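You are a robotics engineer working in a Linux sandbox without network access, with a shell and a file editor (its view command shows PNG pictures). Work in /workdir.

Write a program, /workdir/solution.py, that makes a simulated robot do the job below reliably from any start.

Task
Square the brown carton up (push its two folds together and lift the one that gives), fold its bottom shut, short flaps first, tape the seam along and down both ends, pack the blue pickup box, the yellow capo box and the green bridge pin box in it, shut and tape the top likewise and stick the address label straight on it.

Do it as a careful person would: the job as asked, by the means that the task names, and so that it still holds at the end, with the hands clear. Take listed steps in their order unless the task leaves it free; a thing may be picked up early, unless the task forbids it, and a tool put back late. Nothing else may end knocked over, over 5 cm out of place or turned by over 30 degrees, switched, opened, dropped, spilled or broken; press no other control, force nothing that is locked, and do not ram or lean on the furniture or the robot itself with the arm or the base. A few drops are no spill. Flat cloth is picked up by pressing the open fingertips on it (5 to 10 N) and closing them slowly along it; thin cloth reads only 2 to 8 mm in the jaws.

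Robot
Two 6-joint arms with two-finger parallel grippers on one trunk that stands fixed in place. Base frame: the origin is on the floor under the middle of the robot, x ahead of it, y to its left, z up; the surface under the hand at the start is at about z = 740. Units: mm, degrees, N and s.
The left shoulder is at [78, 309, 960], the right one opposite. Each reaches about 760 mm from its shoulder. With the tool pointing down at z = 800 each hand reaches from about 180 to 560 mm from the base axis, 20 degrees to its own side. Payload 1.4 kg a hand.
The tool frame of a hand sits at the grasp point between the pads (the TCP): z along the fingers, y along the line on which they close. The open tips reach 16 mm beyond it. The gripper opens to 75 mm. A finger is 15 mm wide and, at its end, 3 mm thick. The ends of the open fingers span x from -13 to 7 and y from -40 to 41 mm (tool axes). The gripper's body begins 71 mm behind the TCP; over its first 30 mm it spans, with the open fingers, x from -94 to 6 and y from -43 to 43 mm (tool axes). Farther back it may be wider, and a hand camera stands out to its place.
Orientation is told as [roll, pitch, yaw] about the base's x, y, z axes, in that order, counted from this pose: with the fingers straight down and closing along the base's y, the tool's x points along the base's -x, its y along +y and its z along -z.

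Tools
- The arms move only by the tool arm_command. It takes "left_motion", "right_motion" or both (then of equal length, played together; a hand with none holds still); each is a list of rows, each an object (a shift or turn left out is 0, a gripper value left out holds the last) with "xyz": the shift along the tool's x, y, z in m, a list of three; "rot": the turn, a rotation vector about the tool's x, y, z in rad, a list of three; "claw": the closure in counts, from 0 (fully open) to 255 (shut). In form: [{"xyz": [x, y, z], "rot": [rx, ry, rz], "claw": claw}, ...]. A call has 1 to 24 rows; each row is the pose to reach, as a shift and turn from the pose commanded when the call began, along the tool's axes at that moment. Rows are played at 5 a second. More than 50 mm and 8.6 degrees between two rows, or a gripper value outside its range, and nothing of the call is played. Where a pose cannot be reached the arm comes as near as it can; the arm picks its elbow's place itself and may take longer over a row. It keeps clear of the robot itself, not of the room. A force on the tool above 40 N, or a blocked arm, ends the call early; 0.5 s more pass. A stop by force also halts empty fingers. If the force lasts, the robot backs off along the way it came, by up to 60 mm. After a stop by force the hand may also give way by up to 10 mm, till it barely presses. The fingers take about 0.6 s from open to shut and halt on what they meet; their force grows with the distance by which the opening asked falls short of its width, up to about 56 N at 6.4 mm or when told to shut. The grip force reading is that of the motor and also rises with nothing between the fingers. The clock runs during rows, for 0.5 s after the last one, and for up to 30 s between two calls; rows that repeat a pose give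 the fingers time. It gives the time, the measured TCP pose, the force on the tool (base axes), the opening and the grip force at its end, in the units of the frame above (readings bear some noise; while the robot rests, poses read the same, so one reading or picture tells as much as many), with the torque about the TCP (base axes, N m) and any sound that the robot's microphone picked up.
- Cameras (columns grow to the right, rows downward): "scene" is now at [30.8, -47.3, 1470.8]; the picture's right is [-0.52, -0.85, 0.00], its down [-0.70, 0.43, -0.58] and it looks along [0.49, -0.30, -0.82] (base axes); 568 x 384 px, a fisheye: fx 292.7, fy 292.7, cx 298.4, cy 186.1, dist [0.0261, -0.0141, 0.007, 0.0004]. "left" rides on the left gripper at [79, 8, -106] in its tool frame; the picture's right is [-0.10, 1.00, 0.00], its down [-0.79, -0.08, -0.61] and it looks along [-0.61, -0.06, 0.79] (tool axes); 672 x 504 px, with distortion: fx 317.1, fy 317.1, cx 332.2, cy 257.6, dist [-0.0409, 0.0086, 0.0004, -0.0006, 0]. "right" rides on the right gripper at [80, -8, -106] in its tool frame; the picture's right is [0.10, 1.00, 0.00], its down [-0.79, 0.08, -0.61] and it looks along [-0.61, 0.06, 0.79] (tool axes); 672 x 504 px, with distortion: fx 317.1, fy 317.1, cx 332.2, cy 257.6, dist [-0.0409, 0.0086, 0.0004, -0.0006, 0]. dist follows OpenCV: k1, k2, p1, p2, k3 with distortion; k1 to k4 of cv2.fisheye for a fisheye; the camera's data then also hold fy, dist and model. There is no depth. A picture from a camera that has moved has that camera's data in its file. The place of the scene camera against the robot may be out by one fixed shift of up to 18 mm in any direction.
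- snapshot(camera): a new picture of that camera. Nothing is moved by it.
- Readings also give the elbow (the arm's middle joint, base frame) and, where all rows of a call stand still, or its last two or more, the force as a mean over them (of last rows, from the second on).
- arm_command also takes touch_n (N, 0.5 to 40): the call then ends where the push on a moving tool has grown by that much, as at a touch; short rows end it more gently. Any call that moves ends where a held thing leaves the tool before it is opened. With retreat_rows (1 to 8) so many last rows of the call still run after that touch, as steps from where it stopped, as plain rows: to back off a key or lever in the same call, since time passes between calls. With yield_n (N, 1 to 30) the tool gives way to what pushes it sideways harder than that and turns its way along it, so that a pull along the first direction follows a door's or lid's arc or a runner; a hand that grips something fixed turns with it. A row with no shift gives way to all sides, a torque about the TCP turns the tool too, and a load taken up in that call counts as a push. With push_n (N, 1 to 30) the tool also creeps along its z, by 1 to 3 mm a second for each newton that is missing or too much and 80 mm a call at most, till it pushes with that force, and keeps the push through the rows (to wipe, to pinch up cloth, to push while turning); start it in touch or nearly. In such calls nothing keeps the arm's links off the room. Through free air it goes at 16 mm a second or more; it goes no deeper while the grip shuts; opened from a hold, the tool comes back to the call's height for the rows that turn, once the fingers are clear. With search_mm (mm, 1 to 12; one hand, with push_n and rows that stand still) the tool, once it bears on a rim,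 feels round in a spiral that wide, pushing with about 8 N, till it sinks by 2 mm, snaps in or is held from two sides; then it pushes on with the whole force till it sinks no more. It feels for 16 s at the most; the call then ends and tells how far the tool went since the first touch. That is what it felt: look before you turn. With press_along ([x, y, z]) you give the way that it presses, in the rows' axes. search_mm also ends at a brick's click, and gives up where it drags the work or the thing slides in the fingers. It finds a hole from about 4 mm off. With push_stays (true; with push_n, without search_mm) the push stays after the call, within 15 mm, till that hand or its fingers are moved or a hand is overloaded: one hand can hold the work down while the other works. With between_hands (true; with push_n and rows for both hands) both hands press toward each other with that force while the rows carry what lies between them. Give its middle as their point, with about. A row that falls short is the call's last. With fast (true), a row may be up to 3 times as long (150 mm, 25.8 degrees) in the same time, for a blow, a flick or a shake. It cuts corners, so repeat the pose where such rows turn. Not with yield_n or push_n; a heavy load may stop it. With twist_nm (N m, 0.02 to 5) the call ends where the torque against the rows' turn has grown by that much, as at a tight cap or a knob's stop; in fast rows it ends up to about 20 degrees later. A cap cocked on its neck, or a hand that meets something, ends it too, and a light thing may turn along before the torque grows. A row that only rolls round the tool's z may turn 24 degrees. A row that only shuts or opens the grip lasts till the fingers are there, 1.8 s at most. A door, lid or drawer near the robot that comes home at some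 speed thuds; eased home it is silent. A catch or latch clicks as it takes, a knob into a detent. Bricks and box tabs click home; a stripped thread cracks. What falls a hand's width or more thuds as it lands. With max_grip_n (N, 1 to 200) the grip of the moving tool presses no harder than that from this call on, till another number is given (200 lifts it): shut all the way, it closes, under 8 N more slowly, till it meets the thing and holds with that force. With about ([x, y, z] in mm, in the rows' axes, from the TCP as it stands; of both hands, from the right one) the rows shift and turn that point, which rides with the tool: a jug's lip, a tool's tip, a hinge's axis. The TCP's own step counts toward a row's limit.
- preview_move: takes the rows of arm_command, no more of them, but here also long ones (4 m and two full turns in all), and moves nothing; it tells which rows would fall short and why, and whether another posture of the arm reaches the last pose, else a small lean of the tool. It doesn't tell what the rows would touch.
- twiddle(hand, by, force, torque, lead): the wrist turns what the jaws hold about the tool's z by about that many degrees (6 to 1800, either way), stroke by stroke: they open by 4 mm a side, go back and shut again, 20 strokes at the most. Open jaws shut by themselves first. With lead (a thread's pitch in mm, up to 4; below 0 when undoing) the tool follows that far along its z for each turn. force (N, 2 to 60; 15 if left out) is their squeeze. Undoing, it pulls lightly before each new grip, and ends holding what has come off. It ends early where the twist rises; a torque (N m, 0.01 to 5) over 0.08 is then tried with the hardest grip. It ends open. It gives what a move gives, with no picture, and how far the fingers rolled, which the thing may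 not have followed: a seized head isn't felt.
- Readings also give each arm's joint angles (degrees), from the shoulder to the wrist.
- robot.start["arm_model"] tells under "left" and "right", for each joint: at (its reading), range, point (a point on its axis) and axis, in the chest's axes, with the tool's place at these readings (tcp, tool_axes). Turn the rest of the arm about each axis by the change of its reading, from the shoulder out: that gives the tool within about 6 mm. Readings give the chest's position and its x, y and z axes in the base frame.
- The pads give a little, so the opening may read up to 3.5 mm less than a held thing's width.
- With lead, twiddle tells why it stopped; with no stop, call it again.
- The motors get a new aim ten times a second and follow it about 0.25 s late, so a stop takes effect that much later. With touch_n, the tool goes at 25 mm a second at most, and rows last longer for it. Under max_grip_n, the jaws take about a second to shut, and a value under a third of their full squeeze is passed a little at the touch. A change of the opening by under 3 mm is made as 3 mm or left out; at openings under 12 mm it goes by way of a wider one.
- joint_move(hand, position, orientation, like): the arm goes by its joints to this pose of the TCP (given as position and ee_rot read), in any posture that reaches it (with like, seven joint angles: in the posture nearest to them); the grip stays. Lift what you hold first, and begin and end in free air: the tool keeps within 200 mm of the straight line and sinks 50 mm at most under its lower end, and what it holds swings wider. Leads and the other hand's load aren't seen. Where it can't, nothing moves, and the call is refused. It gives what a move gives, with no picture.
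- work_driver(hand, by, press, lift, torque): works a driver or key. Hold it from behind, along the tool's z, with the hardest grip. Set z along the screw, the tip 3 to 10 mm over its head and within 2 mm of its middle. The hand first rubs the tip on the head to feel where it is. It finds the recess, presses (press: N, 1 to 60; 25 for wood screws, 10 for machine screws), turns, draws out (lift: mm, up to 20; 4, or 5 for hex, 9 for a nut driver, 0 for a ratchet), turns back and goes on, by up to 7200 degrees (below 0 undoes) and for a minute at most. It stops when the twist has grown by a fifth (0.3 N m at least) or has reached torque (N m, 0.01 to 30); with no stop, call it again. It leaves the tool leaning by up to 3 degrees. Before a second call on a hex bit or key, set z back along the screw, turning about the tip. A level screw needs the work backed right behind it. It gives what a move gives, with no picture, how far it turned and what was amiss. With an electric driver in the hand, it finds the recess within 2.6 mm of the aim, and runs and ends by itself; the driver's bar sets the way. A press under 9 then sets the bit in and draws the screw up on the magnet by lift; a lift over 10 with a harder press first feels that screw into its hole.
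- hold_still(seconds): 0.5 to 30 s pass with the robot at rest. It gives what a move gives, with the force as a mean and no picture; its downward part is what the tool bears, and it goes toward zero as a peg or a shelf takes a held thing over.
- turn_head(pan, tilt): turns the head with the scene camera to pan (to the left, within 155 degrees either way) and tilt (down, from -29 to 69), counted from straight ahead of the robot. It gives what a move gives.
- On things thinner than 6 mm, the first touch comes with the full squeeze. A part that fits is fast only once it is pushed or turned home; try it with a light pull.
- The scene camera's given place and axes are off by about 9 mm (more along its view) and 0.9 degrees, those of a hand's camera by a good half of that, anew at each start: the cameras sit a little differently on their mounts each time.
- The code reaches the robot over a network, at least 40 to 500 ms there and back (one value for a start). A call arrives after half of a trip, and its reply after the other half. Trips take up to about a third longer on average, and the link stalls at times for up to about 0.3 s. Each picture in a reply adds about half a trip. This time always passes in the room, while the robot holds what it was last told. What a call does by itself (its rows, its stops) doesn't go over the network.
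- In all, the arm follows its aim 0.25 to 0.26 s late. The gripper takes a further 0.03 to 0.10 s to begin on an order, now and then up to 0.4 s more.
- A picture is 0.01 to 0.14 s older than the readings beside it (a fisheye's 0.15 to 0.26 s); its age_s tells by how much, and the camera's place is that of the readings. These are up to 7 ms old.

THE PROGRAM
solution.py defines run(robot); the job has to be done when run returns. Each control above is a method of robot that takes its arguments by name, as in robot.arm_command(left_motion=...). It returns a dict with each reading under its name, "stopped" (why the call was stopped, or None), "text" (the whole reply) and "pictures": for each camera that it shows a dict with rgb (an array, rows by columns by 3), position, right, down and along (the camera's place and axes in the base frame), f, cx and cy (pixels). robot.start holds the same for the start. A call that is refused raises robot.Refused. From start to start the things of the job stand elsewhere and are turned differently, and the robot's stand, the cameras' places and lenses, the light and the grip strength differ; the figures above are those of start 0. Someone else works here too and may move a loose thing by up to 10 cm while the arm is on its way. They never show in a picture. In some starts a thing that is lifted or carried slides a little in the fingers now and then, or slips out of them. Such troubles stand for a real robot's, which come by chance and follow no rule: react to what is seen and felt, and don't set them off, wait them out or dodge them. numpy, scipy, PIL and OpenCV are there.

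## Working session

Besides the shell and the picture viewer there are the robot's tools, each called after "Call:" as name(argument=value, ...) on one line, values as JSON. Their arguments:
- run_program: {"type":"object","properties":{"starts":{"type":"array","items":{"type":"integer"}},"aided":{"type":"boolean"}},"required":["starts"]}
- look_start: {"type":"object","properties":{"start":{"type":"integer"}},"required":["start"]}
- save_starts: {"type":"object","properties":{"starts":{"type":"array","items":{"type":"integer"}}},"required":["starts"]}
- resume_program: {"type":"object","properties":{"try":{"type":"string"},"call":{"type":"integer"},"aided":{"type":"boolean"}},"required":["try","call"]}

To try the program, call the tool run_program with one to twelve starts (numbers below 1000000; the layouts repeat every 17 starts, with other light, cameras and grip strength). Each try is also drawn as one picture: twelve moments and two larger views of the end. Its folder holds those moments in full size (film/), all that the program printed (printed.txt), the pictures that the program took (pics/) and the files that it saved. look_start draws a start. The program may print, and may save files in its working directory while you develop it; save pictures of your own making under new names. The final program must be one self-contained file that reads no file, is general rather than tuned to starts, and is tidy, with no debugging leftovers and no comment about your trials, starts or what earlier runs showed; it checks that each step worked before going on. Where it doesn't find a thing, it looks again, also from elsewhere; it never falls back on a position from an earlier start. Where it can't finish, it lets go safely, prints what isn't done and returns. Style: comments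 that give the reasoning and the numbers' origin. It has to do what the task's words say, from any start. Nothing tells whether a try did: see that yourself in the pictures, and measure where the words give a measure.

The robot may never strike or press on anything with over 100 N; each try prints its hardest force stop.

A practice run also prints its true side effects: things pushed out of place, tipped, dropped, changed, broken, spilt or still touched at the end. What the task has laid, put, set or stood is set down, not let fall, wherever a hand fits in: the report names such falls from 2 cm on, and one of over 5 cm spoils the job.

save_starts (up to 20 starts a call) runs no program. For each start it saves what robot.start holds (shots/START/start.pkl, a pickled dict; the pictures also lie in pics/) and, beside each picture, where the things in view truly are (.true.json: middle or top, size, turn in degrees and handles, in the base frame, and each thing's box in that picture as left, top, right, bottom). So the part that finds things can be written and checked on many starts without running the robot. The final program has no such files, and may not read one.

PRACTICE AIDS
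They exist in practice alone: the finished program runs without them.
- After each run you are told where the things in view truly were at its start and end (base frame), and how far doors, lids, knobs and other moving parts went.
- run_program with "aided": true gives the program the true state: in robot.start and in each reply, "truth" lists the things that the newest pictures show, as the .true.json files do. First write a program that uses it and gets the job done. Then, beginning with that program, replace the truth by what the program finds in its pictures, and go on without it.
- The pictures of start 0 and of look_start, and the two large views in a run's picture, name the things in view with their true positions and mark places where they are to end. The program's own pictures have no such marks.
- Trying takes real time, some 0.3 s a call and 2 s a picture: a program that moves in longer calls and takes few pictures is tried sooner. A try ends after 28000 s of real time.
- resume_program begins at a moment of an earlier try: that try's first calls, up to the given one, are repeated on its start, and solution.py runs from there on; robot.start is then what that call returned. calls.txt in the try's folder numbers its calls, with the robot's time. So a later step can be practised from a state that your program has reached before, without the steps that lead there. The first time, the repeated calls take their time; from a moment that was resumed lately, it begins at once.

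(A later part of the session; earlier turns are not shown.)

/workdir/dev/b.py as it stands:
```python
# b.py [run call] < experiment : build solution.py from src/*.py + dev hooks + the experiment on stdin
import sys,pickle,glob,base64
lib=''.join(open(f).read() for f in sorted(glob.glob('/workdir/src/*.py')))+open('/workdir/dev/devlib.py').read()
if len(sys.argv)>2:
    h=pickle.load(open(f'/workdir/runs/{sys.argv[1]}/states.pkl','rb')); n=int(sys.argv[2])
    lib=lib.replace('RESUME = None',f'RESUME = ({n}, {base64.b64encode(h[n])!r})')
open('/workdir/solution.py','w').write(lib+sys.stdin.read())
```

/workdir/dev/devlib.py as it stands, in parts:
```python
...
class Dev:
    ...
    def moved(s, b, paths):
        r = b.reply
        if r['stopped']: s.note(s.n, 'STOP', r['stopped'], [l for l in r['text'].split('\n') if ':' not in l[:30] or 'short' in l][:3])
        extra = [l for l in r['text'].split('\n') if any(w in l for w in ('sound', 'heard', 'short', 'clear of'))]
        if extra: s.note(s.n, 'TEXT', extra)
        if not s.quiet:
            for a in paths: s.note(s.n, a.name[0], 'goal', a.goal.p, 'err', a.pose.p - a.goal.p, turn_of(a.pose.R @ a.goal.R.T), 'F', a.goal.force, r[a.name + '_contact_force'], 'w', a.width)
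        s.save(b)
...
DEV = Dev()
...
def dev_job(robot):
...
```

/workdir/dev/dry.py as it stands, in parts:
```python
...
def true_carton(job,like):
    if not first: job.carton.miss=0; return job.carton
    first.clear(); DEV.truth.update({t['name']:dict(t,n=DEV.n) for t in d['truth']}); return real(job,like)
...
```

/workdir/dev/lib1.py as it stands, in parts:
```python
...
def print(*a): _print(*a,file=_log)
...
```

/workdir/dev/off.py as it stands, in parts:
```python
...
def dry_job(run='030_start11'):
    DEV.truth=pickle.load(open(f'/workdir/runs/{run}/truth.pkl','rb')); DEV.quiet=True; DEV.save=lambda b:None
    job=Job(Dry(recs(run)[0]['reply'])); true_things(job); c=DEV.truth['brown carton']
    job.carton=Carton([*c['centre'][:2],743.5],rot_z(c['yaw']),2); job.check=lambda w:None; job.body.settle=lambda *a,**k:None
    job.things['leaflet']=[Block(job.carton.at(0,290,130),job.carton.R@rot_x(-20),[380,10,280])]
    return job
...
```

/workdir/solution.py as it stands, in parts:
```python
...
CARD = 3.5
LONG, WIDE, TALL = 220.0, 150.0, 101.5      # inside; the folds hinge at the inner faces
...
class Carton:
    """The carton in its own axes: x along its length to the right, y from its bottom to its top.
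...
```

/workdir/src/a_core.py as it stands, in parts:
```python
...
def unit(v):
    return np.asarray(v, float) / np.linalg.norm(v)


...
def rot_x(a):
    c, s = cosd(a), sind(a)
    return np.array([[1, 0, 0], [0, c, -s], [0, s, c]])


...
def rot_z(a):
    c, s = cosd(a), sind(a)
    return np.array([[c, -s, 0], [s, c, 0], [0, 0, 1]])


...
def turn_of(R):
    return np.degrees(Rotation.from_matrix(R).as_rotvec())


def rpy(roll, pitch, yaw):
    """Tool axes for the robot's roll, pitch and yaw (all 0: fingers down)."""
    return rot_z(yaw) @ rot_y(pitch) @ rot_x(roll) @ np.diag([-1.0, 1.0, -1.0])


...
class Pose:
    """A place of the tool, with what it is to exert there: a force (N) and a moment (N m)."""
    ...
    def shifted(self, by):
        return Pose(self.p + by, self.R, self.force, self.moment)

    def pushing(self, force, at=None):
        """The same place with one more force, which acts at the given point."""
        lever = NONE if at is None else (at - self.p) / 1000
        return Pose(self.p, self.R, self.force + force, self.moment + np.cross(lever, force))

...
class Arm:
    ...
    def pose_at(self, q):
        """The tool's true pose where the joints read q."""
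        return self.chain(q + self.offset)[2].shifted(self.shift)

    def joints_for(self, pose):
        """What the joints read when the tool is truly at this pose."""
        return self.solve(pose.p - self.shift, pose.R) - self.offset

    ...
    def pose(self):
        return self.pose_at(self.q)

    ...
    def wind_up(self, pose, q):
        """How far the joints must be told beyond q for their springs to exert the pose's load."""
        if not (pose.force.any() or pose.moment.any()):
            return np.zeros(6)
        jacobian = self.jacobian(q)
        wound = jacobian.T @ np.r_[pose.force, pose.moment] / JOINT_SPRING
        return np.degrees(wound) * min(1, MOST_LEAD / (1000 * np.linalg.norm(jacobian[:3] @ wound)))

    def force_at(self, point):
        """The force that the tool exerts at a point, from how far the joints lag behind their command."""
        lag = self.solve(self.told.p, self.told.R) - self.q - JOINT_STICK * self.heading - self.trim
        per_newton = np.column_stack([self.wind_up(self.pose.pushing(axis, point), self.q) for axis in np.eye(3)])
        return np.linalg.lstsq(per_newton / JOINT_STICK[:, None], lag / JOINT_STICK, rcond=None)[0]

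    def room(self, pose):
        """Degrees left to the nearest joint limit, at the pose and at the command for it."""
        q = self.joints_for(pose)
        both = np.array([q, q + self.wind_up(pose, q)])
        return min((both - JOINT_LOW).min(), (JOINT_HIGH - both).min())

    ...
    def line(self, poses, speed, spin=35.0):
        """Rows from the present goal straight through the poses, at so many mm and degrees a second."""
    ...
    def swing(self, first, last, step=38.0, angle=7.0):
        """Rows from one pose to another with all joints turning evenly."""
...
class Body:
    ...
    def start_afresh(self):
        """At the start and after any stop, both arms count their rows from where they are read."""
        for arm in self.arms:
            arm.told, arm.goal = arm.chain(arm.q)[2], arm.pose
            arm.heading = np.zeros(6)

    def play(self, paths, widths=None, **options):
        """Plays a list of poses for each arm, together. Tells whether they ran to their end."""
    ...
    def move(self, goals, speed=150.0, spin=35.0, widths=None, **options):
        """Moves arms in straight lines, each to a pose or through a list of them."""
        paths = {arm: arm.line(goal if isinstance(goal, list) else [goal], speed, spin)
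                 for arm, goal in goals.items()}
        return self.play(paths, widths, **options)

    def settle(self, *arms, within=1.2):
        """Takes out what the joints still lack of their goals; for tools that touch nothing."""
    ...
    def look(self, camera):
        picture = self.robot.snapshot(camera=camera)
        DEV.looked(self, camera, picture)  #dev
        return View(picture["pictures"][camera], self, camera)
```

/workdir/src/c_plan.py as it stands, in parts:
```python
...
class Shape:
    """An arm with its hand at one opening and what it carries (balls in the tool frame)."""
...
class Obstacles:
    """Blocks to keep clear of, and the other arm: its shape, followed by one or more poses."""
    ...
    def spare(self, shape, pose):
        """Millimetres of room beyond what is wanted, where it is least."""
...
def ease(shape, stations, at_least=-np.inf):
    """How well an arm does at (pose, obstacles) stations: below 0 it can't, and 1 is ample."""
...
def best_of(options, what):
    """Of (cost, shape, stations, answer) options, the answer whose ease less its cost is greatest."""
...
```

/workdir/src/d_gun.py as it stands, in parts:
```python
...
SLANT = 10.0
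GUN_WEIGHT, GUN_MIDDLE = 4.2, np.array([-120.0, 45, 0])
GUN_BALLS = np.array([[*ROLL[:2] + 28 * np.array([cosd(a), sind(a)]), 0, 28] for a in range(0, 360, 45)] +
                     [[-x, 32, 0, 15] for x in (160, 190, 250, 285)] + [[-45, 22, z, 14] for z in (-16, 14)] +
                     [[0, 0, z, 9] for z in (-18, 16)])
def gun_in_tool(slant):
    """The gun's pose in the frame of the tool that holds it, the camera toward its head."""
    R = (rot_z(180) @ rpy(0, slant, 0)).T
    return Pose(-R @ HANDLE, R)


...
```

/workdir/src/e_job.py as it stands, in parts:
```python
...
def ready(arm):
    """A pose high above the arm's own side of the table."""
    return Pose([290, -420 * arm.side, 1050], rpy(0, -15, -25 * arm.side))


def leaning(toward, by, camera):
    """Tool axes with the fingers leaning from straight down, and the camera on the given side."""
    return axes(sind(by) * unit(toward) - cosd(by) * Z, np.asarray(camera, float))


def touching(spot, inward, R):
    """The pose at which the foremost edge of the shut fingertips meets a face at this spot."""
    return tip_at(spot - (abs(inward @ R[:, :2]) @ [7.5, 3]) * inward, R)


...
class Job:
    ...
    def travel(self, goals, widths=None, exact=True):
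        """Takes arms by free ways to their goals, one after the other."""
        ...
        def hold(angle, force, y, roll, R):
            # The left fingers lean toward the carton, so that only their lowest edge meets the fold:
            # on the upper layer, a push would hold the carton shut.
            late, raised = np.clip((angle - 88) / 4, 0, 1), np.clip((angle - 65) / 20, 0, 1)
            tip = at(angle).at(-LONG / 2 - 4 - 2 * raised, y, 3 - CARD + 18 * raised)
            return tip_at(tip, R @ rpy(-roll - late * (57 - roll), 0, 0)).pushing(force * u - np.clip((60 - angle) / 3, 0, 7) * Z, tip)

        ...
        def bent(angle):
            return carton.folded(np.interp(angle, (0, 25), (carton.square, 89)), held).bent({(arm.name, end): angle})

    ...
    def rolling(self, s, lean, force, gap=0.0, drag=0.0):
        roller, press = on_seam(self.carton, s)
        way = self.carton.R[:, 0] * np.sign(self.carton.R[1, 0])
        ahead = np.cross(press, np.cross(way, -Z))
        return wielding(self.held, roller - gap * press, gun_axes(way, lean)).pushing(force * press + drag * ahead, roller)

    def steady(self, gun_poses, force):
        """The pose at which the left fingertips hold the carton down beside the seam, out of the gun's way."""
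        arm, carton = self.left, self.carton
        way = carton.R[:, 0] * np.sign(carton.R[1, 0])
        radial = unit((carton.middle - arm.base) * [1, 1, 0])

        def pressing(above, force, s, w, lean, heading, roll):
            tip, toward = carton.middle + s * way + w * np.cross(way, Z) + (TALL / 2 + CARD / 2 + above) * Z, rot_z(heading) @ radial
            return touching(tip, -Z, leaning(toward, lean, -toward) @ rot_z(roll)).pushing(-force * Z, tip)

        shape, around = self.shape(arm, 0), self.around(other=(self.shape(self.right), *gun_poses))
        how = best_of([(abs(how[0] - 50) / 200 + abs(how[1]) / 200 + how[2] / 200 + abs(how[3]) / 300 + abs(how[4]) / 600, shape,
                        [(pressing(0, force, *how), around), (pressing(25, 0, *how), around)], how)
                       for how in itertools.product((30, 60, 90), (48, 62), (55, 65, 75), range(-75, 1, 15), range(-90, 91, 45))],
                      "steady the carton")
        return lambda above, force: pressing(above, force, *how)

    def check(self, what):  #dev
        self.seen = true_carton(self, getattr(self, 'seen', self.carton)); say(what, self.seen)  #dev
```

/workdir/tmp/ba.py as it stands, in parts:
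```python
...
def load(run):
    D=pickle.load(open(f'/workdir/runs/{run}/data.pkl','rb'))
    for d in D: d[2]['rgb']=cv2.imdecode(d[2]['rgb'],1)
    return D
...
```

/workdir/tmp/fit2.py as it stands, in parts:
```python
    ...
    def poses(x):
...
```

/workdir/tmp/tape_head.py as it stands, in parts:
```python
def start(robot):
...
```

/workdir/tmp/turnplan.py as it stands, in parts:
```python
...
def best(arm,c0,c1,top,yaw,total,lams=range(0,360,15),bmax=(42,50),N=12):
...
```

View /workdir/tmp/o.png

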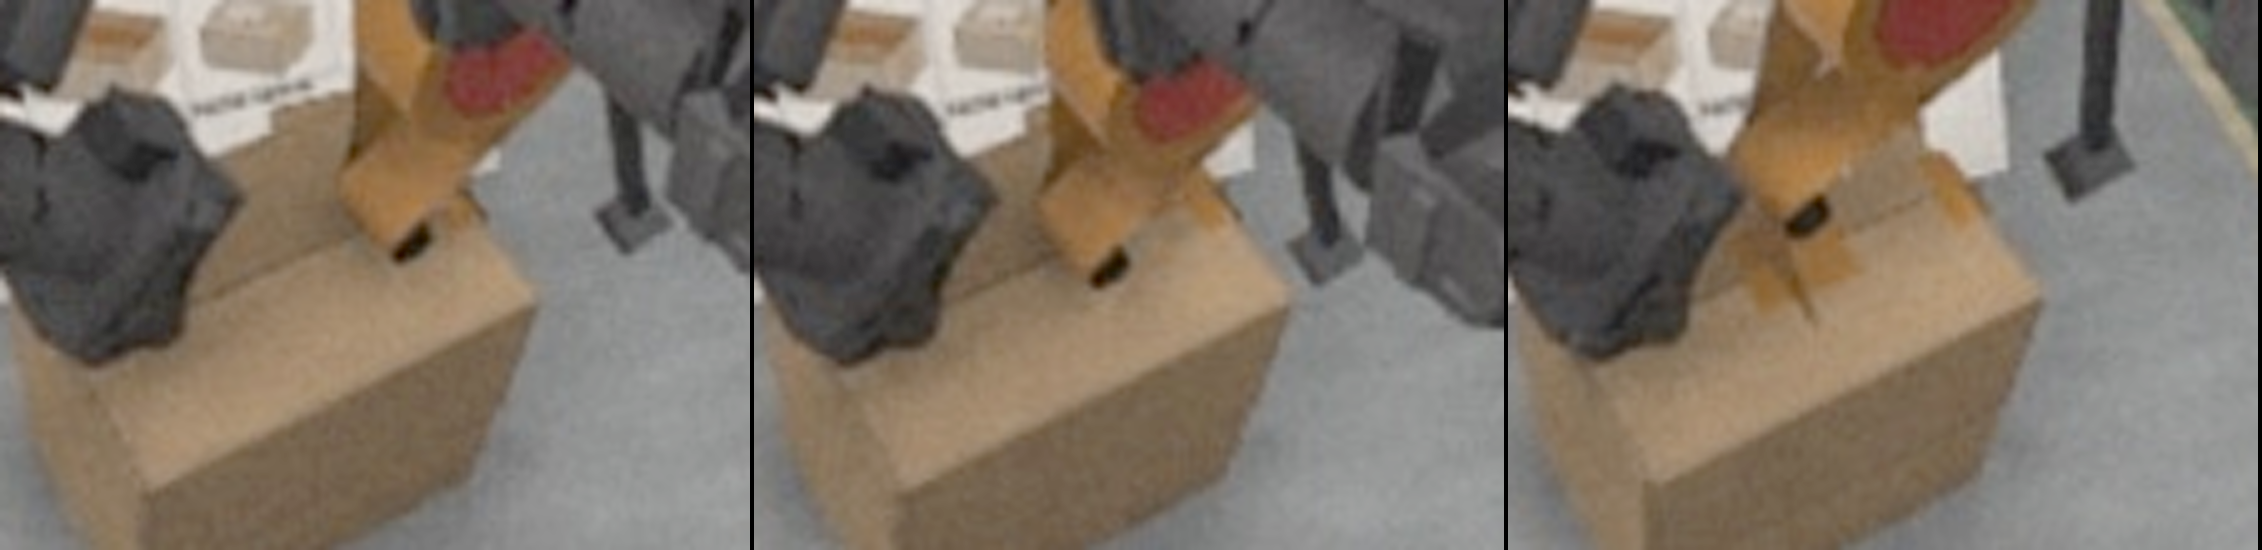

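View /workdir/runs/073_start11/film.png

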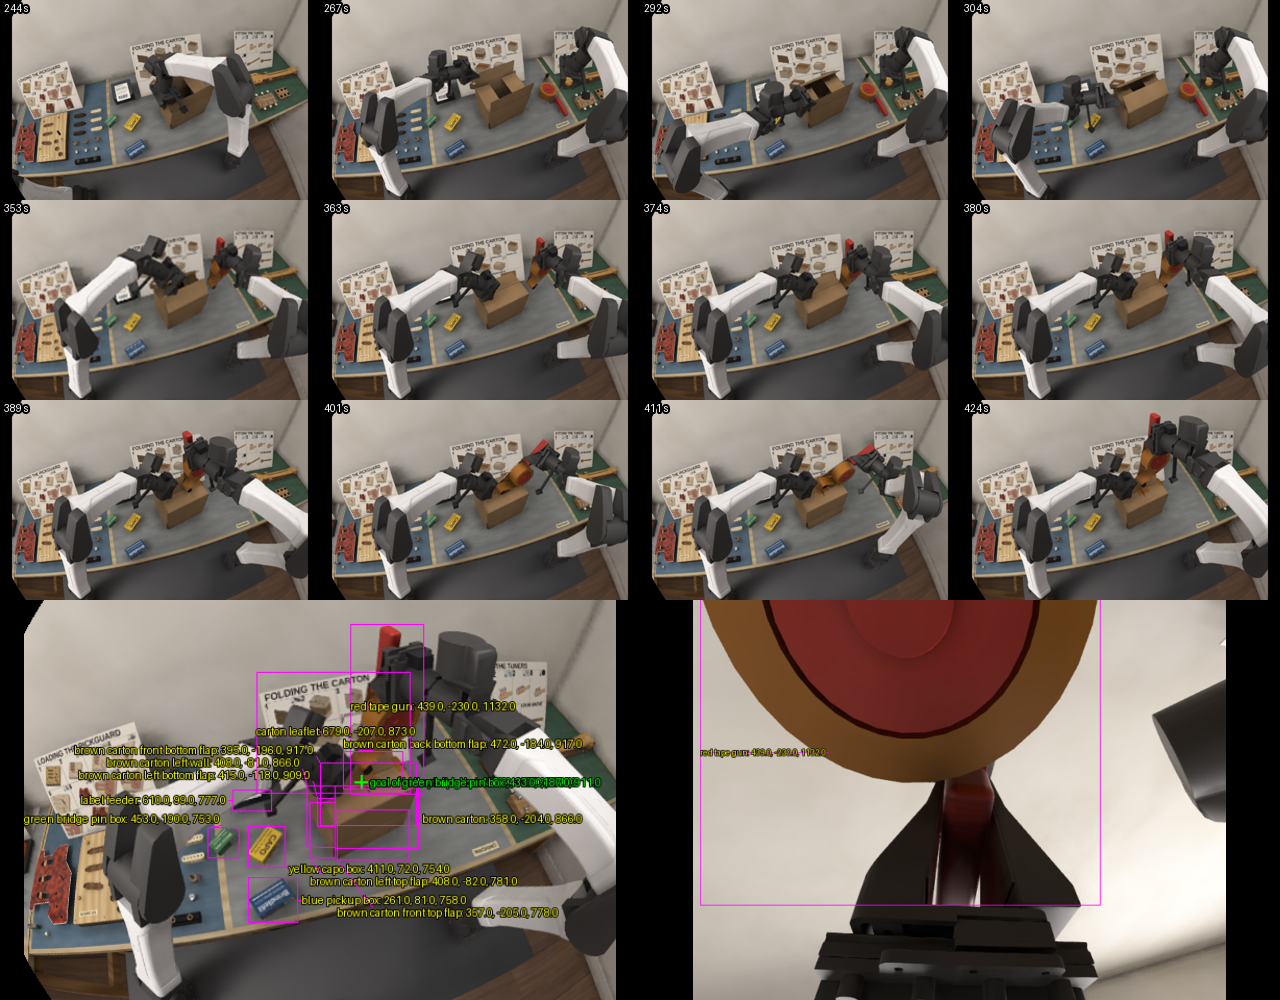

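```bash
cd /workdir
python - <<'E'
s=open('src/e_job.py').read()
a=s.index('    def steady(self'); b=s.index('    def check(self')
new='''    def steady(self, gun_poses, force):
        """The pose at which the left fingertips hold the carton down on the seam, reaching over the gun."""
        arm, carton = self.left, self.carton
        way = carton.R[:, 0] * np.sign(carton.R[1, 0])
        radial = unit((carton.middle - arm.base) * [1, 1, 0])

        def pressing(above, force, s, lean, heading, roll):
            tip, toward = carton.middle + s * way + (TALL / 2 + CARD / 2 + above) * Z, rot_z(heading) @ radial
            return touching(tip, -Z, leaning(toward, lean, -toward) @ rot_z(roll)).pushing(-force * Z, tip)

        shape, around = self.shape(arm, 0), self.around(other=(self.shape(self.right), *gun_poses))
        how = best_of([(abs(how[0] - 45) / 300 + how[1] / 100 + abs(how[2]) / 300 + abs(how[3]) / 600, shape,
                        [(pressing(0, force, *how), around), (pressing(30, 0, *how), around)], how)
                       for how in itertools.product((20, 45, 70), (34, 40, 48, 56), range(-60, 31, 15), range(-90, 91, 30))],
                      "steady the carton")
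        return lambda above, force: pressing(above, force, *how)

'''
open('src/e_job.py','w').write(s[:a]+new+s[b:])
E
cat > tmp/st.py <<'E'
from off import *
import time
job=dry_job(); L,R=job.left,job.right
job.things={'f':job.things['label feeder']}
job.held=gun_in_tool(SLANT); job.load[R]=np.column_stack([job.held.p + GUN_BALLS[:, :3] @ job.held.R.T, GUN_BALLS[:, 3]]); R.width=22
for mid in ([425,-200],[380,-200],[470,-220]):
  for z in (866,794):
    c=Carton([0,0,0],rot_z(-77)@rot_x(-90),90).moved(np.r_[mid,z],rot_z(-77)@rot_x(-90)); job.carton=c.bent({k:90 for k in c.flaps})
    for lean in (75,90,100):
      gp=[job.rolling(s,lean,6) for s in (110,132,187)]
      print(mid,z,lean,'right',[round(R.room(p)) for p in gp],[round(job.around().spare(job.shape(R),p)) for p in gp],end=' ')
      try: job.steady(gp,13)
      except Trouble: pass
E
dev/py tmp/st.py | cut -c1-260
```

```text
[425, -200] 866 75 right [21, 14, 14] [4, 3, -3] choose steady the carton -4.6 -5.26 [70, 48, 15, 30] station 0/2  other0 -4 ([ -6.  33. -82.] r28 at [ 388.  -38. 1008.]) other1 9 (1 r28 at [ 376.  -53. 1019.]) room 61 q [ 57.  31.  87.  16. 103. -18.] gap 3.3
[425, -200] 866 90 right [19, 13, 13] [-4, -8, -1] choose steady the carton -1.91 -2.49 [45, 48, 15, 30] station 0/2  other0 11 ([  84.    0. -116.] r28 at [382. -12. 971.]) other1 25 (8 r35 at [ 156.  -14. 1111.]) room 58 q [ 58.  36.  78.  19. 104. -17.] gap
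[425, -200] 866 100 right [10, 11, 7] [-1, -2, 3] choose steady the carton 1.0 0.48 [70, 34, 30, 0] 
[425, -200] 794 75 right [21, 14, 14] [2, -4, 2] choose steady the carton -3.15 -3.78 [70, 40, 30, 30] station 0/2  other0 9 ([  84.    0. -116.] r20 at [256. -16. 920.]) other1 18 (8 r35 at [ 160.  -20. 1114.]) room 55 q [ 58.  45.  75.  25. 111.  -3.] gap 3.
[425, -200] 794 90 right [12, 13, 11] [2, 1, 3] choose steady the carton -1.38 -1.91 [20, 40, 15, 0] station 0/2  other0 41 (9 r35 at [ 153.  -12. 1106.]) other1 28 (9 r35 at [ 158.   -6. 1096.]) room 43 q [ 55.  51.  63.  26. 101.  13.] gap 3.3 block 8 [ 386.
[425, -200] 794 100 right [2, 5, 2] [4, 3, -23] choose steady the carton 0.6 0.08 [70, 34, 30, 0] 
[380, -200] 866 75 right [15, 8, 8] [-11, -16, -17] choose steady the carton -4.21 -4.87 [45, 56, 15, 30] station 0/2  other0 4 ([  84.    0. -116.] r28 at [339. -23. 941.]) other1 11 (8 r38 at [ 157.  112. 1103.]) room 71 q [ 63.  27.  99.   0. 107. -18.] gap
[380, -200] 866 90 right [13, 7, 7] [-21, -28, -24] choose steady the carton -0.67 -1.57 [70, 56, -60, -30] station 0/2  other0 7 ([  7.    0.  -26.9] r9 at [373. -89. 930.]) other1 34 (5 r38 at [ 158.  133. 1027.]) room 26 q [ 40.  52.  50.  59.  36. -38.] ga
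[380, -200] 866 100 right [6, 8, 3] [-24, -25, -24] choose steady the carton 1.0 0.61 [45, 34, 15, 0] 
[380, -200] 794 75 right [15, 8, 8] [-13, -22, -22] choose steady the carton -2.76 -3.57 [70, 48, -60, -30] station 0/2  other0 -2 ([ -6. -33. -82.] r28 at [343. -38. 936.]) other1 23 (0 r28 at [343. -32. 944.]) room 34 q [ 43.  56.  56.  52.  44. -38.] gap 3.
[380, -200] 794 90 right [9, 7, 7] [-22, -24, -22] choose steady the carton 0.94 0.15 [20, 40, -45, -90] 
[380, -200] 794 100 right [-3, 1, -2] [-22, -22, -23] choose steady the carton 1.0 0.61 [45, 34, 15, 0] 
[470, -220] 866 75 right [27, 20, 20] [4, 3, 3] choose steady the carton -6.22 -6.94 [70, 48, 15, 60] station 0/2  other0 -22 ([  84.    0. -116.] r28 at [421.  -9. 977.]) other1 -1 (9 r38 at [ 247.   89. 1101.]) room 54 q [ 56.  41.  74.  19. 104. -47.] gap 4
[470, -220] 866 90 right [23, 19, 17] [3, 3, 3] choose steady the carton -2.45 -3.11 [70, 48, 30, 0] station 0/2  other0 8 ([ 7.  12.9 -9.7] r9 at [ 430. -116.  930.]) other1 22 (8 r35 at [ 186.  -27. 1112.]) room 43 q [ 54.  45.  63.  30. 114.  23.] gap 3.4 b
[470, -220] 866 100 right [11, 13, 7] [4, 3, 3] choose steady the carton -1.03 -1.61 [70, 40, 15, 30] station 0/2  other0 12 ([  84.    0. -116.] r28 at [426. -31. 977.]) other1 30 (8 r35 at [ 185.  -29. 1117.]) room 31 q [ 53.  50.  51.  41. 101. -17.] gap 3.
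[470, -220] 794 75 right [26, 20, 20] [4, 3, 3] choose steady the carton -4.25 -4.91 [70, 48, 30, 0] station 0/2  other0 8 ([-44.  33. -82.] r28 at [433. -58. 936.]) other1 11 (8 r35 at [ 197.  -21. 1070.]) room 53 q [ 54.  48.  73.  16. 114.  23.] gap 3.4 blo
[470, -220] 794 90 right [12, 15, 10] [3, 3, 3] choose steady the carton -2.59 -3.12 [70, 34, 15, 30] station 0/2  other0 8 ([  84.    0. -116.] r28 at [423. -17. 927.]) other1 21 (9 r35 at [ 190.  -20. 1097.]) room 29 q [ 53.  58.  49.  40.  99. -17.] gap 3.2
[470, -220] 794 100 right [3, 5, 2] [4, 3, -23] choose steady the carton -2.07 -2.52 [45, 40, 15, 0] station 0/2  other0 27 ([  7.   19.5 -26.9] r9 at [ 430. -116.  858.]) other1 24 (9 r35 at [ 197.   -2. 1053.]) room 32 q [ 52.  58.  52.  32. 100.  12.] gap 3
```

```bash
cd /workdir; cat > tmp/st.py <<'E'
from off import *
import time
job=dry_job(); L,R=job.left,job.right
job.things={}
job.held=gun_in_tool(SLANT); job.load[R]=np.column_stack([job.held.p + GUN_BALLS[:, :3] @ job.held.R.T, GUN_BALLS[:, 3]]); R.width=22
shape=job.shape(L,0)
def scan(gp):
    carton=job.carton; way = carton.R[:, 0] * np.sign(carton.R[1, 0]); radial = unit((carton.middle - L.base) * [1, 1, 0])
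    def pressing(above, force, s, w, lean, heading, roll):
        tip, toward = carton.middle + s * way + w*np.cross(way,Z)+ (TALL / 2 + CARD / 2 + above) * Z, rot_z(heading) @ radial
        return touching(tip, -Z, leaning(toward, lean, -toward) @ rot_z(roll)).pushing(-force * Z, tip)
    around=job.around(other=(job.shape(R),*gp)); best=(-99,None)
    for how in itertools.product((30,80),(-55,0,55),(34,46,60,75),range(-60,61,20),range(-90,91,45)):
        e=ease(shape,[(pressing(0,12,*how),around)],best[0])
        if e>best[0]: best=(e,how)
        if e>=1: break
    return best
z=int(sys.argv[1])
for mid in ([425,-200],[400,-260],[470,-220]):
  for yaw in (-90,-77,-62,-47,-32):
    c=Carton([0,0,0],rot_z(yaw)@rot_x(-90),90).moved(np.r_[mid,z],rot_z(yaw)@rot_x(-90)); job.carton=c.bent({k:90 for k in c.flaps})
    o=[]
    for lean in (55,75,95):
      gp=[job.rolling(s,lean,6) for s in (113,187)]
      r=min(R.room(p) for p in gp); sp=min(job.around().spare(job.shape(R),p) for p in gp)
      e,how=scan(gp) if r>0 and sp>-14 else (-99,'')
      o.append(f'L{lean} r{r:.0f} s{sp:.0f} e{e:.1f} {how}'.replace(', ',','))
    print(mid,z,yaw,' | '.join(o),flush=True)
E
(dev/py tmp/st.py 866 > tmp/a.txt &) ; dev/py tmp/st.py 794 > tmp/b.txt; sleep 3; cat tmp/a.txt tmp/b.txt
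```

```text
[425, -200] 866 -90 L55 r11 s3 e-3.6 (30,-55,75,60,90) | L75 r7 s3 e-4.1 (80,-55,34,-20,0) | L95 r7 s3 e0.4 (80,0,34,20,0)
[425, -200] 866 -77 L55 r18 s3 e-8.1 (80,55,75,-60,0) | L75 r14 s-3 e-3.8 (80,-55,34,0,45) | L95 r12 s-5 e0.5 (30,-55,34,0,-45)
[425, -200] 866 -62 L55 r27 s-4 e-0.3 (80,55,75,-40,-90) | L75 r19 s-24 e-99.0  | L95 r-5 s-55 e-99.0 
[425, -200] 866 -47 L55 r18 s-24 e-99.0  | L75 r6 s-58 e-99.0  | L95 r-25 s-83 e-99.0 
[425, -200] 866 -32 L55 r3 s-8 e1.0 (30,0,46,-40,-45) | L75 r-9 s-42 e-99.0  | L95 r-57 s-107 e-99.0 
[400, -260] 866 -90 L55 r11 s3 e-4.1 (30,-55,75,40,90) | L75 r8 s3 e-4.7 (80,-55,34,0,-45) | L95 r7 s3 e-2.5 (80,-55,34,0,-45)
[400, -260] 866 -77 L55 r18 s3 e-5.3 (80,55,75,-60,90) | L75 r13 s3 e-2.7 (80,55,60,-40,0) | L95 r-0 s-10 e-99.0 
[400, -260] 866 -62 L55 r23 s-12 e1.0 (80,55,60,-40,-45) | L75 r12 s-40 e-99.0  | L95 r-18 s-76 e-99.0 
[400, -260] 866 -47 L55 r7 s-14 e1.0 (30,0,60,-40,-45) | L75 r-0 s-48 e-99.0  | L95 r-42 s-101 e-99.0 
[400, -260] 866 -32 L55 r1 s3 e1.0 (30,0,60,-60,45) | L75 r-16 s-23 e-99.0  | L95 r-83 s-82 e-99.0 
[470, -220] 866 -90 L55 r17 s3 e-3.5 (30,-55,75,40,90) | L75 r13 s3 e-4.9 (80,-55,34,-20,0) | L95 r12 s3 e-0.8 (80,-55,34,0,-45)
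[470, -220] 866 -77 L55 r25 s3 e-8.0 (80,55,75,-20,-90) | L75 r20 s3 e-5.1 (80,-55,34,40,-90) | L95 r12 s3 e-0.6 (80,-55,34,20,-45)
[470, -220] 866 -62 L55 r36 s3 e-1.1 (80,55,75,-40,-90) | L75 r17 s3 e0.6 (80,55,60,-40,0) | L95 r-7 s-20 e-99.0 
[470, -220] 866 -47 L55 r16 s3 e1.0 (30,0,75,-60,0) | L75 r2 s-17 e-99.0  | L95 r-30 s-69 e-99.0 
[470, -220] 866 -32 L55 r2 s3 e1.0 (30,0,60,-40,-45) | L75 r-18 s-1 e-99.0  | L95 r-70 s-84 e-99.0 
[425, -200] 794 -90 L55 r11 s3 e-4.0 (30,-55,75,60,90) | L75 r7 s3 e-3.2 (30,-55,34,-60,45) | L95 r7 s1 e-0.5 (80,0,34,20,0)
[425, -200] 794 -77 L55 r18 s3 e-5.5 (80,55,46,-40,0) | L75 r14 s1 e-2.4 (80,55,75,-60,45) | L95 r6 s1 e1.0 (80,55,60,-60,0)
[425, -200] 794 -62 L55 r22 s-5 e1.0 (80,55,60,-40,-45) | L75 r5 s-48 e-99.0  | L95 r-13 s-51 e-99.0 
[425, -200] 794 -47 L55 r9 s-24 e-99.0  | L75 r-16 s-69 e-99.0  | L95 r-35 s-84 e-99.0 
[425, -200] 794 -32 L55 r-9 s-8 e-99.0  | L75 r-51 s-99 e-99.0  | L95 r-64 s-118 e-99.0 
[400, -260] 794 -90 L55 r11 s3 e-4.7 (30,-55,75,40,90) | L75 r8 s3 e-5.4 (80,-55,34,0,-45) | L95 r6 s1 e-3.7 (80,0,34,0,0)
[400, -260] 794 -77 L55 r18 s3 e-5.3 (80,55,75,-40,-90) | L75 r11 s-8 e-1.0 (80,55,75,-60,45) | L95 r-8 s-9 e-99.0 
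[400, -260] 794 -62 L55 r15 s-12 e1.0 (80,55,60,-60,0) | L75 r-7 s-66 e-99.0  | L95 r-27 s-72 e-99.0 
[400, -260] 794 -47 L55 r-3 s-14 e-99.0  | L75 r-32 s-85 e-99.0  | L95 r-51 s-110 e-99.0 
[400, -260] 794 -32 L55 r-15 s-18 e-99.0  | L75 r-84 s-76 e-99.0  | L95 r-92 s-83 e-99.0 
[470, -220] 794 -90 L55 r17 s3 e-1.3 (30,-55,75,60,45) | L75 r13 s3 e-4.9 (80,-55,34,-20,0) | L95 r12 s1 e-0.8 (80,-55,34,0,-45)
[470, -220] 794 -77 L55 r25 s3 e-8.3 (80,55,75,-20,-90) | L75 r20 s3 e-4.4 (30,-55,46,0,-45) | L95 r6 s1 e-1.7 (80,-55,34,-20,0)
[470, -220] 794 -62 L55 r19 s3 e-1.1 (80,55,75,-40,-90) | L75 r2 s-13 e1.0 (80,55,60,-40,-45) | L95 r-15 s-15 e-99.0 
[470, -220] 794 -47 L55 r5 s3 e1.0 (30,0,75,-60,0) | L75 r-21 s-60 e-99.0  | L95 r-40 s-63 e-99.0 
[470, -220] 794 -32 L55 r-11 s3 e-99.0  | L75 r-66 s-69 e-99.0  | L95 r-74 s-84 e-99.0 
```

```bash
cd /workdir; cat > tmp/e74.py <<'E'
def run(robot):
    job = dev_job(robot); DEV.quiet=True; b=job.body; L,R=b.arms
    job.carton = true_carton(job, Carton([338,-193,866],rot_z(-77)@rot_x(-90),88).bent({(s,-1):90 for s in Carton.SIDES}))
    job.held=gun_in_tool(SLANT); job.load[R]=np.column_stack([job.held.p + GUN_BALLS[:, :3] @ job.held.R.T, GUN_BALLS[:, 3]]); job.things.pop('red tape gun',None)
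    def note(w):
        job.check(w); p=R.pose.p+R.pose.R@job.held.p; g=R.goal.p+R.goal.R@job.held.p
        DEV.note('      roller',(p-job.seen.middle)@job.seen.R,'err',p-g,'F',R.force_at(p)-GUN_WEIGHT*Z,'w',R.width,L.pose.p-L.goal.p)
    def go(*steps,speed=30,hold=None):
        rows=R.line([job.rolling(*s) for s in steps],speed)
        b.play({R:rows,L:[hold.pushing(-0.7*r.force*[1,1,0]) for r in rows]} if hold else {R:rows})
    for gap in (75,90,105,120,150): go((5,0,0,gap)); DEV.note('gap',gap)
    note('pulled'); b.look('left')
    go((-182,-10,0,90),speed=80); go((-182,-10,0,10),speed=60); b.settle(R); hold=L.goal
    go((-182,-10,0,0),(-182,-10,6,0),speed=15,hold=hold); note('pressed')
    go((-132,-10,6,0,0),(-126,-5,6,0,1),(-120,0,6,0,1),(-113,5,7,0,1),(-90,10,7,0,0),hold=hold); note('edge')
    go((0,10,7),hold=hold); note('mid')
    b.move({L:Pose(L.pose.p,L.goal.R)}); b.move({L:L.goal.shifted(50*Z+40*Y)}); job.travel({L:Pose([230,380,1120],rpy(0,-30,10))},{L:0},exact=False)
    go((50,25,7),(108,45,7)); note('far edge')
    go((110,60,2),(112,100,2)); note('flat')
    press=job.steady([job.rolling(s,100,6) for s in (112,132,187)],13)
    job.travel({L:press(30,0)}); b.move({L:[press(0,0),press(0,13)]},speed=25); hold=L.goal; note('braced')
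    go((112,100,6),(120,100,6),(126,100,6),(132,100,6),speed=15,hold=hold); note('corner')
    go((185,100,6),hold=hold); note('leg')
    go((185,100,0,0),(185,100,0,4),hold=hold)
    b.move({L:[press(0,0),press(40,0)]},speed=50); job.travel({L:Pose([230,380,1120],rpy(0,-30,10))},exact=False)
    for s,lean,gap in ((185,50,4),(185,40,4),(185,30,9),(185,20,15),(195,30,12),(205,35,10),(220,42,10),(240,48,10),(260,55,10),(280,60,10)):
        go((s,lean,0,gap)); note(f'{s} lean {lean}')
E
python dev/dry.py 073_start11 282 < tmp/e74.py
```

```text
route left 0.0 20 [13 13] 
  room [('left', 4)]
choose steady the carton 1.0 0.61 [45, 34, 15, 0] 
route left 0.0 23 [13.  9.] 
route left 0.0 24 [ 9. 13.] 
  room [('left', 4)]
  room [('left', 4)]
dry ok 72.8 s
```

Call:
resume_program(try="073_start11", call=282, aided=true)

```text
start 11: the program crashed; ended at 504 s after 41 calls; force stops 0; side effects: order gun is still touched; order carton front bottom is still touched; picture: runs/074_start11/film.png
truly, at the start (base frame, mm): brown carton middle [386.0, -157.0, 742.0], turned -86.0 degrees; blue pickup box middle [261.0, 81.0, 758.0], turned 111.0 degrees; brown carton inside top [342.0, -160.0, 818.0], turned -86.0 degrees; yellow capo box middle [411.0, 72.0, 754.0], turned 136.0 degrees; green bridge pin box middle [453.0, 190.0, 753.0], turned 128.0 degrees; address label middle [584.0, 97.0, 815.0], turned -85.0 degrees; knurled brass nut middle [256.0, 400.0, 756.0], turned -90.0 degrees; chrome dome knob middle [310.0, 410.0, 749.0], turned -90.0 degrees; knurled brass nut middle [256.0, 350.0, 756.0], turned -90.0 degrees; new potentiometer middle [363.0, 417.0, 758.0], turned -90.0 degrees; chrome dome knob middle [310.0, 350.0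, 749.0], turned -90.0 degrees; nut rail middle [256.0, 350.0, 747.0], turned -90.0 degrees; brown carton left bottom flap middle [299.0, -128.0, 748.0], turned to 0.0 degrees (shut 90.0, open 0.0); brown carton front bottom flap middle [298.0, -163.0, 742.0], turned to 0.0 degrees (shut 90.0, open 0.0); new potentiometer middle [363.0, 349.0, 758.0], turned -90.0 degrees; knurled brass nut middle [256.0, 300.0, 756.0], turned -90.0 degrees
truly, at the end (base frame, mm): brown carton middle [355.0, 73.0, 866.0], turned -91.0 degrees; yellow capo box middle [418.0, 207.0, 754.0], turned 176.0 degrees; address label middle [584.0, 97.0, 815.0], turned -85.0 degrees; brown carton front bottom flap middle [394.0, 72.0, 917.0], turned to 90.4 degrees (shut 90.0, open 0.0); red tape gun middle [374.0, 66.0, 963.0], turned -77.0 degrees; brown carton left bottom flap middle [433.0, 142.0, 909.0], turned to 95.7 degrees (shut 90.0, open 0.0); brown carton back bottom flap middle [471.0, 64.0, 917.0], turned to 90.1 degrees (shut 90.0, open 0.0); brown carton right bottom flap middle [432.0, -6.0, 910.0], turned to 95.4 degrees (shut 90.0, open 0.0); brown carton left wall middle [435.0, 180.0, 866.0], turned to 87.6 degrees (shut 90.0, open 0.0); brown carton back wall middle [509.0, 63.0, 866.0], turned to 92.4 degrees (shut 90.0, open 0.0); brown carton right wall middle [430.0, -44.0, 866.0], turned to 87.6 degrees (shut 90.0, open 0.0); brown carton front top flap middle [355.0, 73.0, 778.0], turned to -0.4 degrees (shut 90.0, open 0.0); new potentiometer middle [363.0, 281.0, 758.0], turned -90.0 degrees; cream coil cover middle [410.0, 296.0, 749.0], turned -110.0 degrees; label feeder middle [610.0, 99.0, 777.0], turned -85.0 degrees; cream coil cover middle [538.0,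 280.0, 749.0], turned -90.0 degrees
truly, parts that move: brown carton left bottom flap turns from 90 (shut) to 0 (open) degrees: 0 at the start, 0 to 101.1 on the way, 95.7 at the end; brown carton front bottom flap turns from 90 (shut) to 0 (open) degrees: 0 at the start, -2 to 90.5 on the way, 90.4 at the end; brown carton left wall turns from 90 (shut) to 0 (open) degrees: 87.4 at the start, 87.4 to 92.2 on the way, 87.6 at the end; brown carton back bottom flap turns from 90 (shut) to 0 (open) degrees: -5.8 at the start, -5.8 to 90.5 on the way, 90.1 at the end; brown carton back wall turns from 90 (shut) to 0 (open) degrees: 92.6 at the start, 87.8 to 92.6 on the way, 92.4 at the end; brown carton right bottom flap turns from 90 (shut) to 0 (open) degrees: 96.3 at the start, 95.4 to 96.3 on the way, 95.4 at the end; brown carton left top flap turns from 90 (shut) to 0 (open) degrees: 1.1 at the start, 1 to 1.5 on the way, 1.5 at the end; brown carton front top flap turns from 90 (shut) to 0 (open) degrees: 1 at the start, -4.2 to 2.6 on the way, -0.4 at the end
Traceback (most recent call last):
  File "solution.py", line 1420, in run
    b.move({L:[press(0,0),press(40,0)]},speed=50); job.travel({L:Pose([230,380,1120],rpy(0,-30,10))},exact=False)
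                                                   ~~~~~~~~~~^^^^^^^^^^^^^^^^^^^^^^^^^^^^^^^^^^^^^^^^^^^^^^^^^^^^
  File "solution.py", line 932, in travel
    raise Trouble(f"the {arm.name} arm met something on its way")
<run_path>.Trouble: the left arm met something on its way
```

```bash
cd /workdir; cat > dev/l.sh <<'E'
#!/bin/bash
# l.sh run : compact log
cut -c1-${2:-190} /workdir/runs/$1*/log.txt | sed 's/ u \[/ u[/; s/v \[ *-\?0\. *-\?0\. -100.\] //; s/low 0\.[0-9] //; s/RB9. //; s/LB9. //; s/; the commanded pose.*//; s/\[ */[/g; s/  */ /g' | grep -v '^route [a-z]* 0.0'
E
chmod +x dev/l.sh; dev/l.sh 074
```

```text
gap 75
285 TEXT ['heard: snap']
gap 90
gap 105
gap 120
gap 150
 289 pulled mid [433.4 -190. 866.2] u[23. -97. 0.] sq 88 FB90 BB90 
 roller [-5.5 -212.8 3. ] err [2.8 1.8 -1.6] F [-1.5 -1.2 1. ] w 22.0 [-5.4 9.1 -5.6]
 294 pressed mid [433.4 -190. 866. ] u[23. -97. 0.] sq 88 FB90 BB90 
 roller [124.1 -2.1 -0.3] err [-0.7 1.4 -0.9] F [-1.5 4.7 0.4] w 22.0 [-5. 7.3 -4.7]
295 TEXT ['heard: rip, rip, rip']
 297 edge mid [433.3 -189.9 866. ] u[23. -97. 0.] sq 88 FB90 BB90 
 roller [121.7 -19.6 -44.7] err [-36.4 -40.8 -44.9] F [-1.3 4. 0.1] w 22.0 [-5.3 9.5 -5.7]
298 TEXT ['heard: snap']
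 299 mid mid [421.5 -183.1 866. ] u[12. -99. 0.] sq 88 FB90 BB90 
 roller [118.6 -23.3 -48.6] err [-45.7 -116.7 -41. ] F [-1.8 10. -0.8] w 22.0 [-9.1 15.6 -5. ]
 305 far edge mid [430.3 60. 866.1] u[1. -100. -0.] sq 88 FB90 BB90 
 roller [144.4 -33.9 -33.8] err [-10.2 0.1 -30.5] F [0.3 1.3 -0.4] w 22.0 [-1.8 -4.8 9.5]
 308 flat mid [431.4 62.9 866.6] u[1. -100. 1.] v [0. -1. -100.] sq 88 FB90 BB90 
 roller [146.4 -56.3 -28.5] err [-2.9 -2.5 -6.5] F [0.1 0.7 -2.4] w 22.0 [-1.6 -4.5 9.4]
choose steady the carton 1.0 0.61 [45, 34, 15, 0] 
 316 braced mid [430.9 62.8 866.1] u[1. -100. -0.] sq 88 FB90 BB90 
 roller [145.3 -57.4 -27.8] err [-3.4 -1.8 -7. ] F [0.3 0.5 -2.3] w 22.0 [-17.6 19.9 -28.1]
 318 corner mid [431.1 66.5 866.1] u[-2. -100. 0.] sq 88 FB90 BB90 
 roller [147.5 -55. -28.7] err [-4.9 -12.6 2.5] F [-0.3 -1.9 -2.4] w 22.0 [-22. 26.6 -32.9]
319 TEXT ["right hand out of reach, approached as far as the arm can: row 1 (row 1: the arm would meet the robot's body; short by 5.0 mm and 0.0 degrees)"]
 320 leg mid [431.1 66.5 866.1] u[-2. -100. 0.] sq 88 FB90 BB90 
 roller [147.5 -55. -28.6] err [0. 0. 0.] F [0.2 -0.2 -4.3] w 22.0 [0. 0. 0.]
321 TEXT ["right hand out of reach, approached as far as the arm can: row 1 (row 1: the arm would meet the robot's body; short by 10.0 mm and 1.0 degrees)"]
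323 TEXT ['left hand out of reach, approached as far as the arm can: row 6 (row 6: joint 4 at its end (1 is at the shoulder); short by 21.0 mm and 2.0 degrees)']
```

```bash
cd /workdir
cat > tmp/e75.py <<'E'
def run(robot):
    job = dev_job(robot); DEV.quiet=True; b=job.body; L,R=b.arms
    job.held=gun_in_tool(SLANT); rng=np.random.default_rng(int(robot.start['right_position'][0]*10)%1000); out=[]
    for a in b.arms: a.offset=np.zeros(6); a.shift=np.zeros(3)
    b.start_afresh()
    safe=Pose([420,-250,1120],rpy(0,-90,15)); b.play({R:R.swing(R.goal,ready(R))+R.swing(ready(R),safe)})
    R.width=22; shape=Shape(R,22); old=R.told
    while len(out)<260:
        yaw=rng.uniform(-85,-35); mid=np.r_[rng.uniform(330,470),rng.uniform(-300,-170),rng.choice([866,794])]
        c=Carton([0,0,0],rot_z(yaw)@rot_x(-90),90).moved(mid,rot_z(yaw)@rot_x(-90)); job.carton=c
        P=job.rolling(rng.choice([110,135,185]),rng.uniform(45,100),rng.choice([0,6]))
        if R.room(P)<4: continue
        q=R.joints_for(P); P=R.pose_at(q+R.wind_up(P,q))
        sp=Obstacles([]).spare(shape,P)
        if not -45<sp<3.2 or (sp>2.9 and rng.random()<.6): continue
        mid=R.pose_at(R.joints_for(P)+[-25,0,0,0,0,0])
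        rows=[{"xyz":(old.R.T@(p.p-old.p)/1000).tolist(),"rot":np.radians(turn_of(old.R.T@p.R)).tolist()} for p in (mid,mid.toward(P,.5),P)]
        try: t=robot.preview_move(right_motion=rows)['text']
        except robot.Refused as e: t='REFUSED '+str(e)
        out.append((R.joints_for(P),sp,t))
    pickle.dump(out,open('prev.pkl','wb'))
E
python dev/b.py < tmp/e75.py
```

```text
(no output)
```

Call:
run_program(starts=[11], aided=true)

```text
start 11: the program ran to its end; ended at 76 s after 265 calls; force stops 0; side effects: none; picture: runs/075_start11/film.png
truly, at the start (base frame, mm): brown carton middle [386.0, -157.0, 742.0], turned -86.0 degrees; blue pickup box middle [261.0, 81.0, 758.0], turned 111.0 degrees; brown carton inside top [342.0, -160.0, 818.0], turned -86.0 degrees; yellow capo box middle [411.0, 72.0, 754.0], turned 136.0 degrees; green bridge pin box middle [453.0, 190.0, 753.0], turned 128.0 degrees; address label middle [584.0, 97.0, 815.0], turned -85.0 degrees; knurled brass nut middle [256.0, 400.0, 756.0], turned -90.0 degrees; chrome dome knob middle [310.0, 410.0, 749.0], turned -90.0 degrees; knurled brass nut middle [256.0, 350.0, 756.0], turned -90.0 degrees; new potentiometer middle [363.0, 417.0, 758.0], turned -90.0 degrees; chrome dome knob middle [310.0, 350.0, 749.0], turned -90.0 degrees; nut rail middle [256.0, 350.0, 747.0], turned -90.0 degrees; brown carton left bottom flap middle [299.0, -128.0, 748.0], turned to 0.0 degrees (shut 90.0, open 0.0); brown carton front bottom flap middle [298.0, -163.0, 742.0], turned to 0.0 degrees (shut 90.0, open 0.0); new potentiometer middle [363.0, 349.0, 758.0], turned -90.0 degrees; knurled brass nut middle [256.0, 300.0, 756.0], turned -90.0 degrees
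truly, at the end (base frame, mm): brown carton middle [386.0, -157.0, 742.0], turned -86.0 degrees; blue pickup box middle [261.0, 81.0, 758.0], turned 111.0 degrees; brown carton inside top [342.0, -160.0, 818.0], turned -86.0 degrees; yellow capo box middle [411.0, 72.0, 754.0], turned 136.0 degrees; green bridge pin box middle [453.0, 190.0, 753.0], turned 128.0 degrees; address label middle [584.0, 97.0, 815.0], turned -85.0 degrees; knurled brass nut middle [256.0, 400.0, 756.0], turned -90.0 degrees; knurled brass nut middle [256.0, 350.0, 756.0], turned -90.0 degrees; chrome dome knob middle [310.0, 410.0, 749.0], turned -90.0 degrees; nut rail middle [256.0, 350.0, 747.0], turned -90.0 degrees; brown carton back wall middle [396.0, -307.0, 751.0], turned to 178.0 degrees (shut 90.0, open 0.0); brown carton back top flap middle [485.0, -301.0, 751.0], turned to 0.0 degrees (shut 90.0, open 0.0); chrome dome knob middle [310.0, 350.0, 749.0], turned -90.0 degrees; knurled brass nut middle [256.0, 300.0, 756.0], turned -90.0 degrees; new potentiometer middle [363.0, 417.0, 758.0], turned -90.0 degrees; carton leaflet middle [675.0, -206.0, 873.0], turned -86.0 degrees
truly, parts that move: brown carton left bottom flap turns from 90 (shut) to 0 (open) degrees: 0 at the start, 0 to 0 on the way, 0 at the end; brown carton front bottom flap turns from 90 (shut) to 0 (open) degrees: 0 at the start, 0 to 0 on the way, 0 at the end; brown carton back bottom flap turns from 90 (shut) to 0 (open) degrees: 0 at the start, 0 to 0 on the way, 0 at the end; brown carton back wall turns from 90 (shut) to 0 (open) degrees: 178 at the start, 178 to 178 on the way, 178 at the end; brown carton back top flap turns from 90 (shut) to 0 (open) degrees: 0 at the start, 0 to 0 on the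 way, 0 at the end
```

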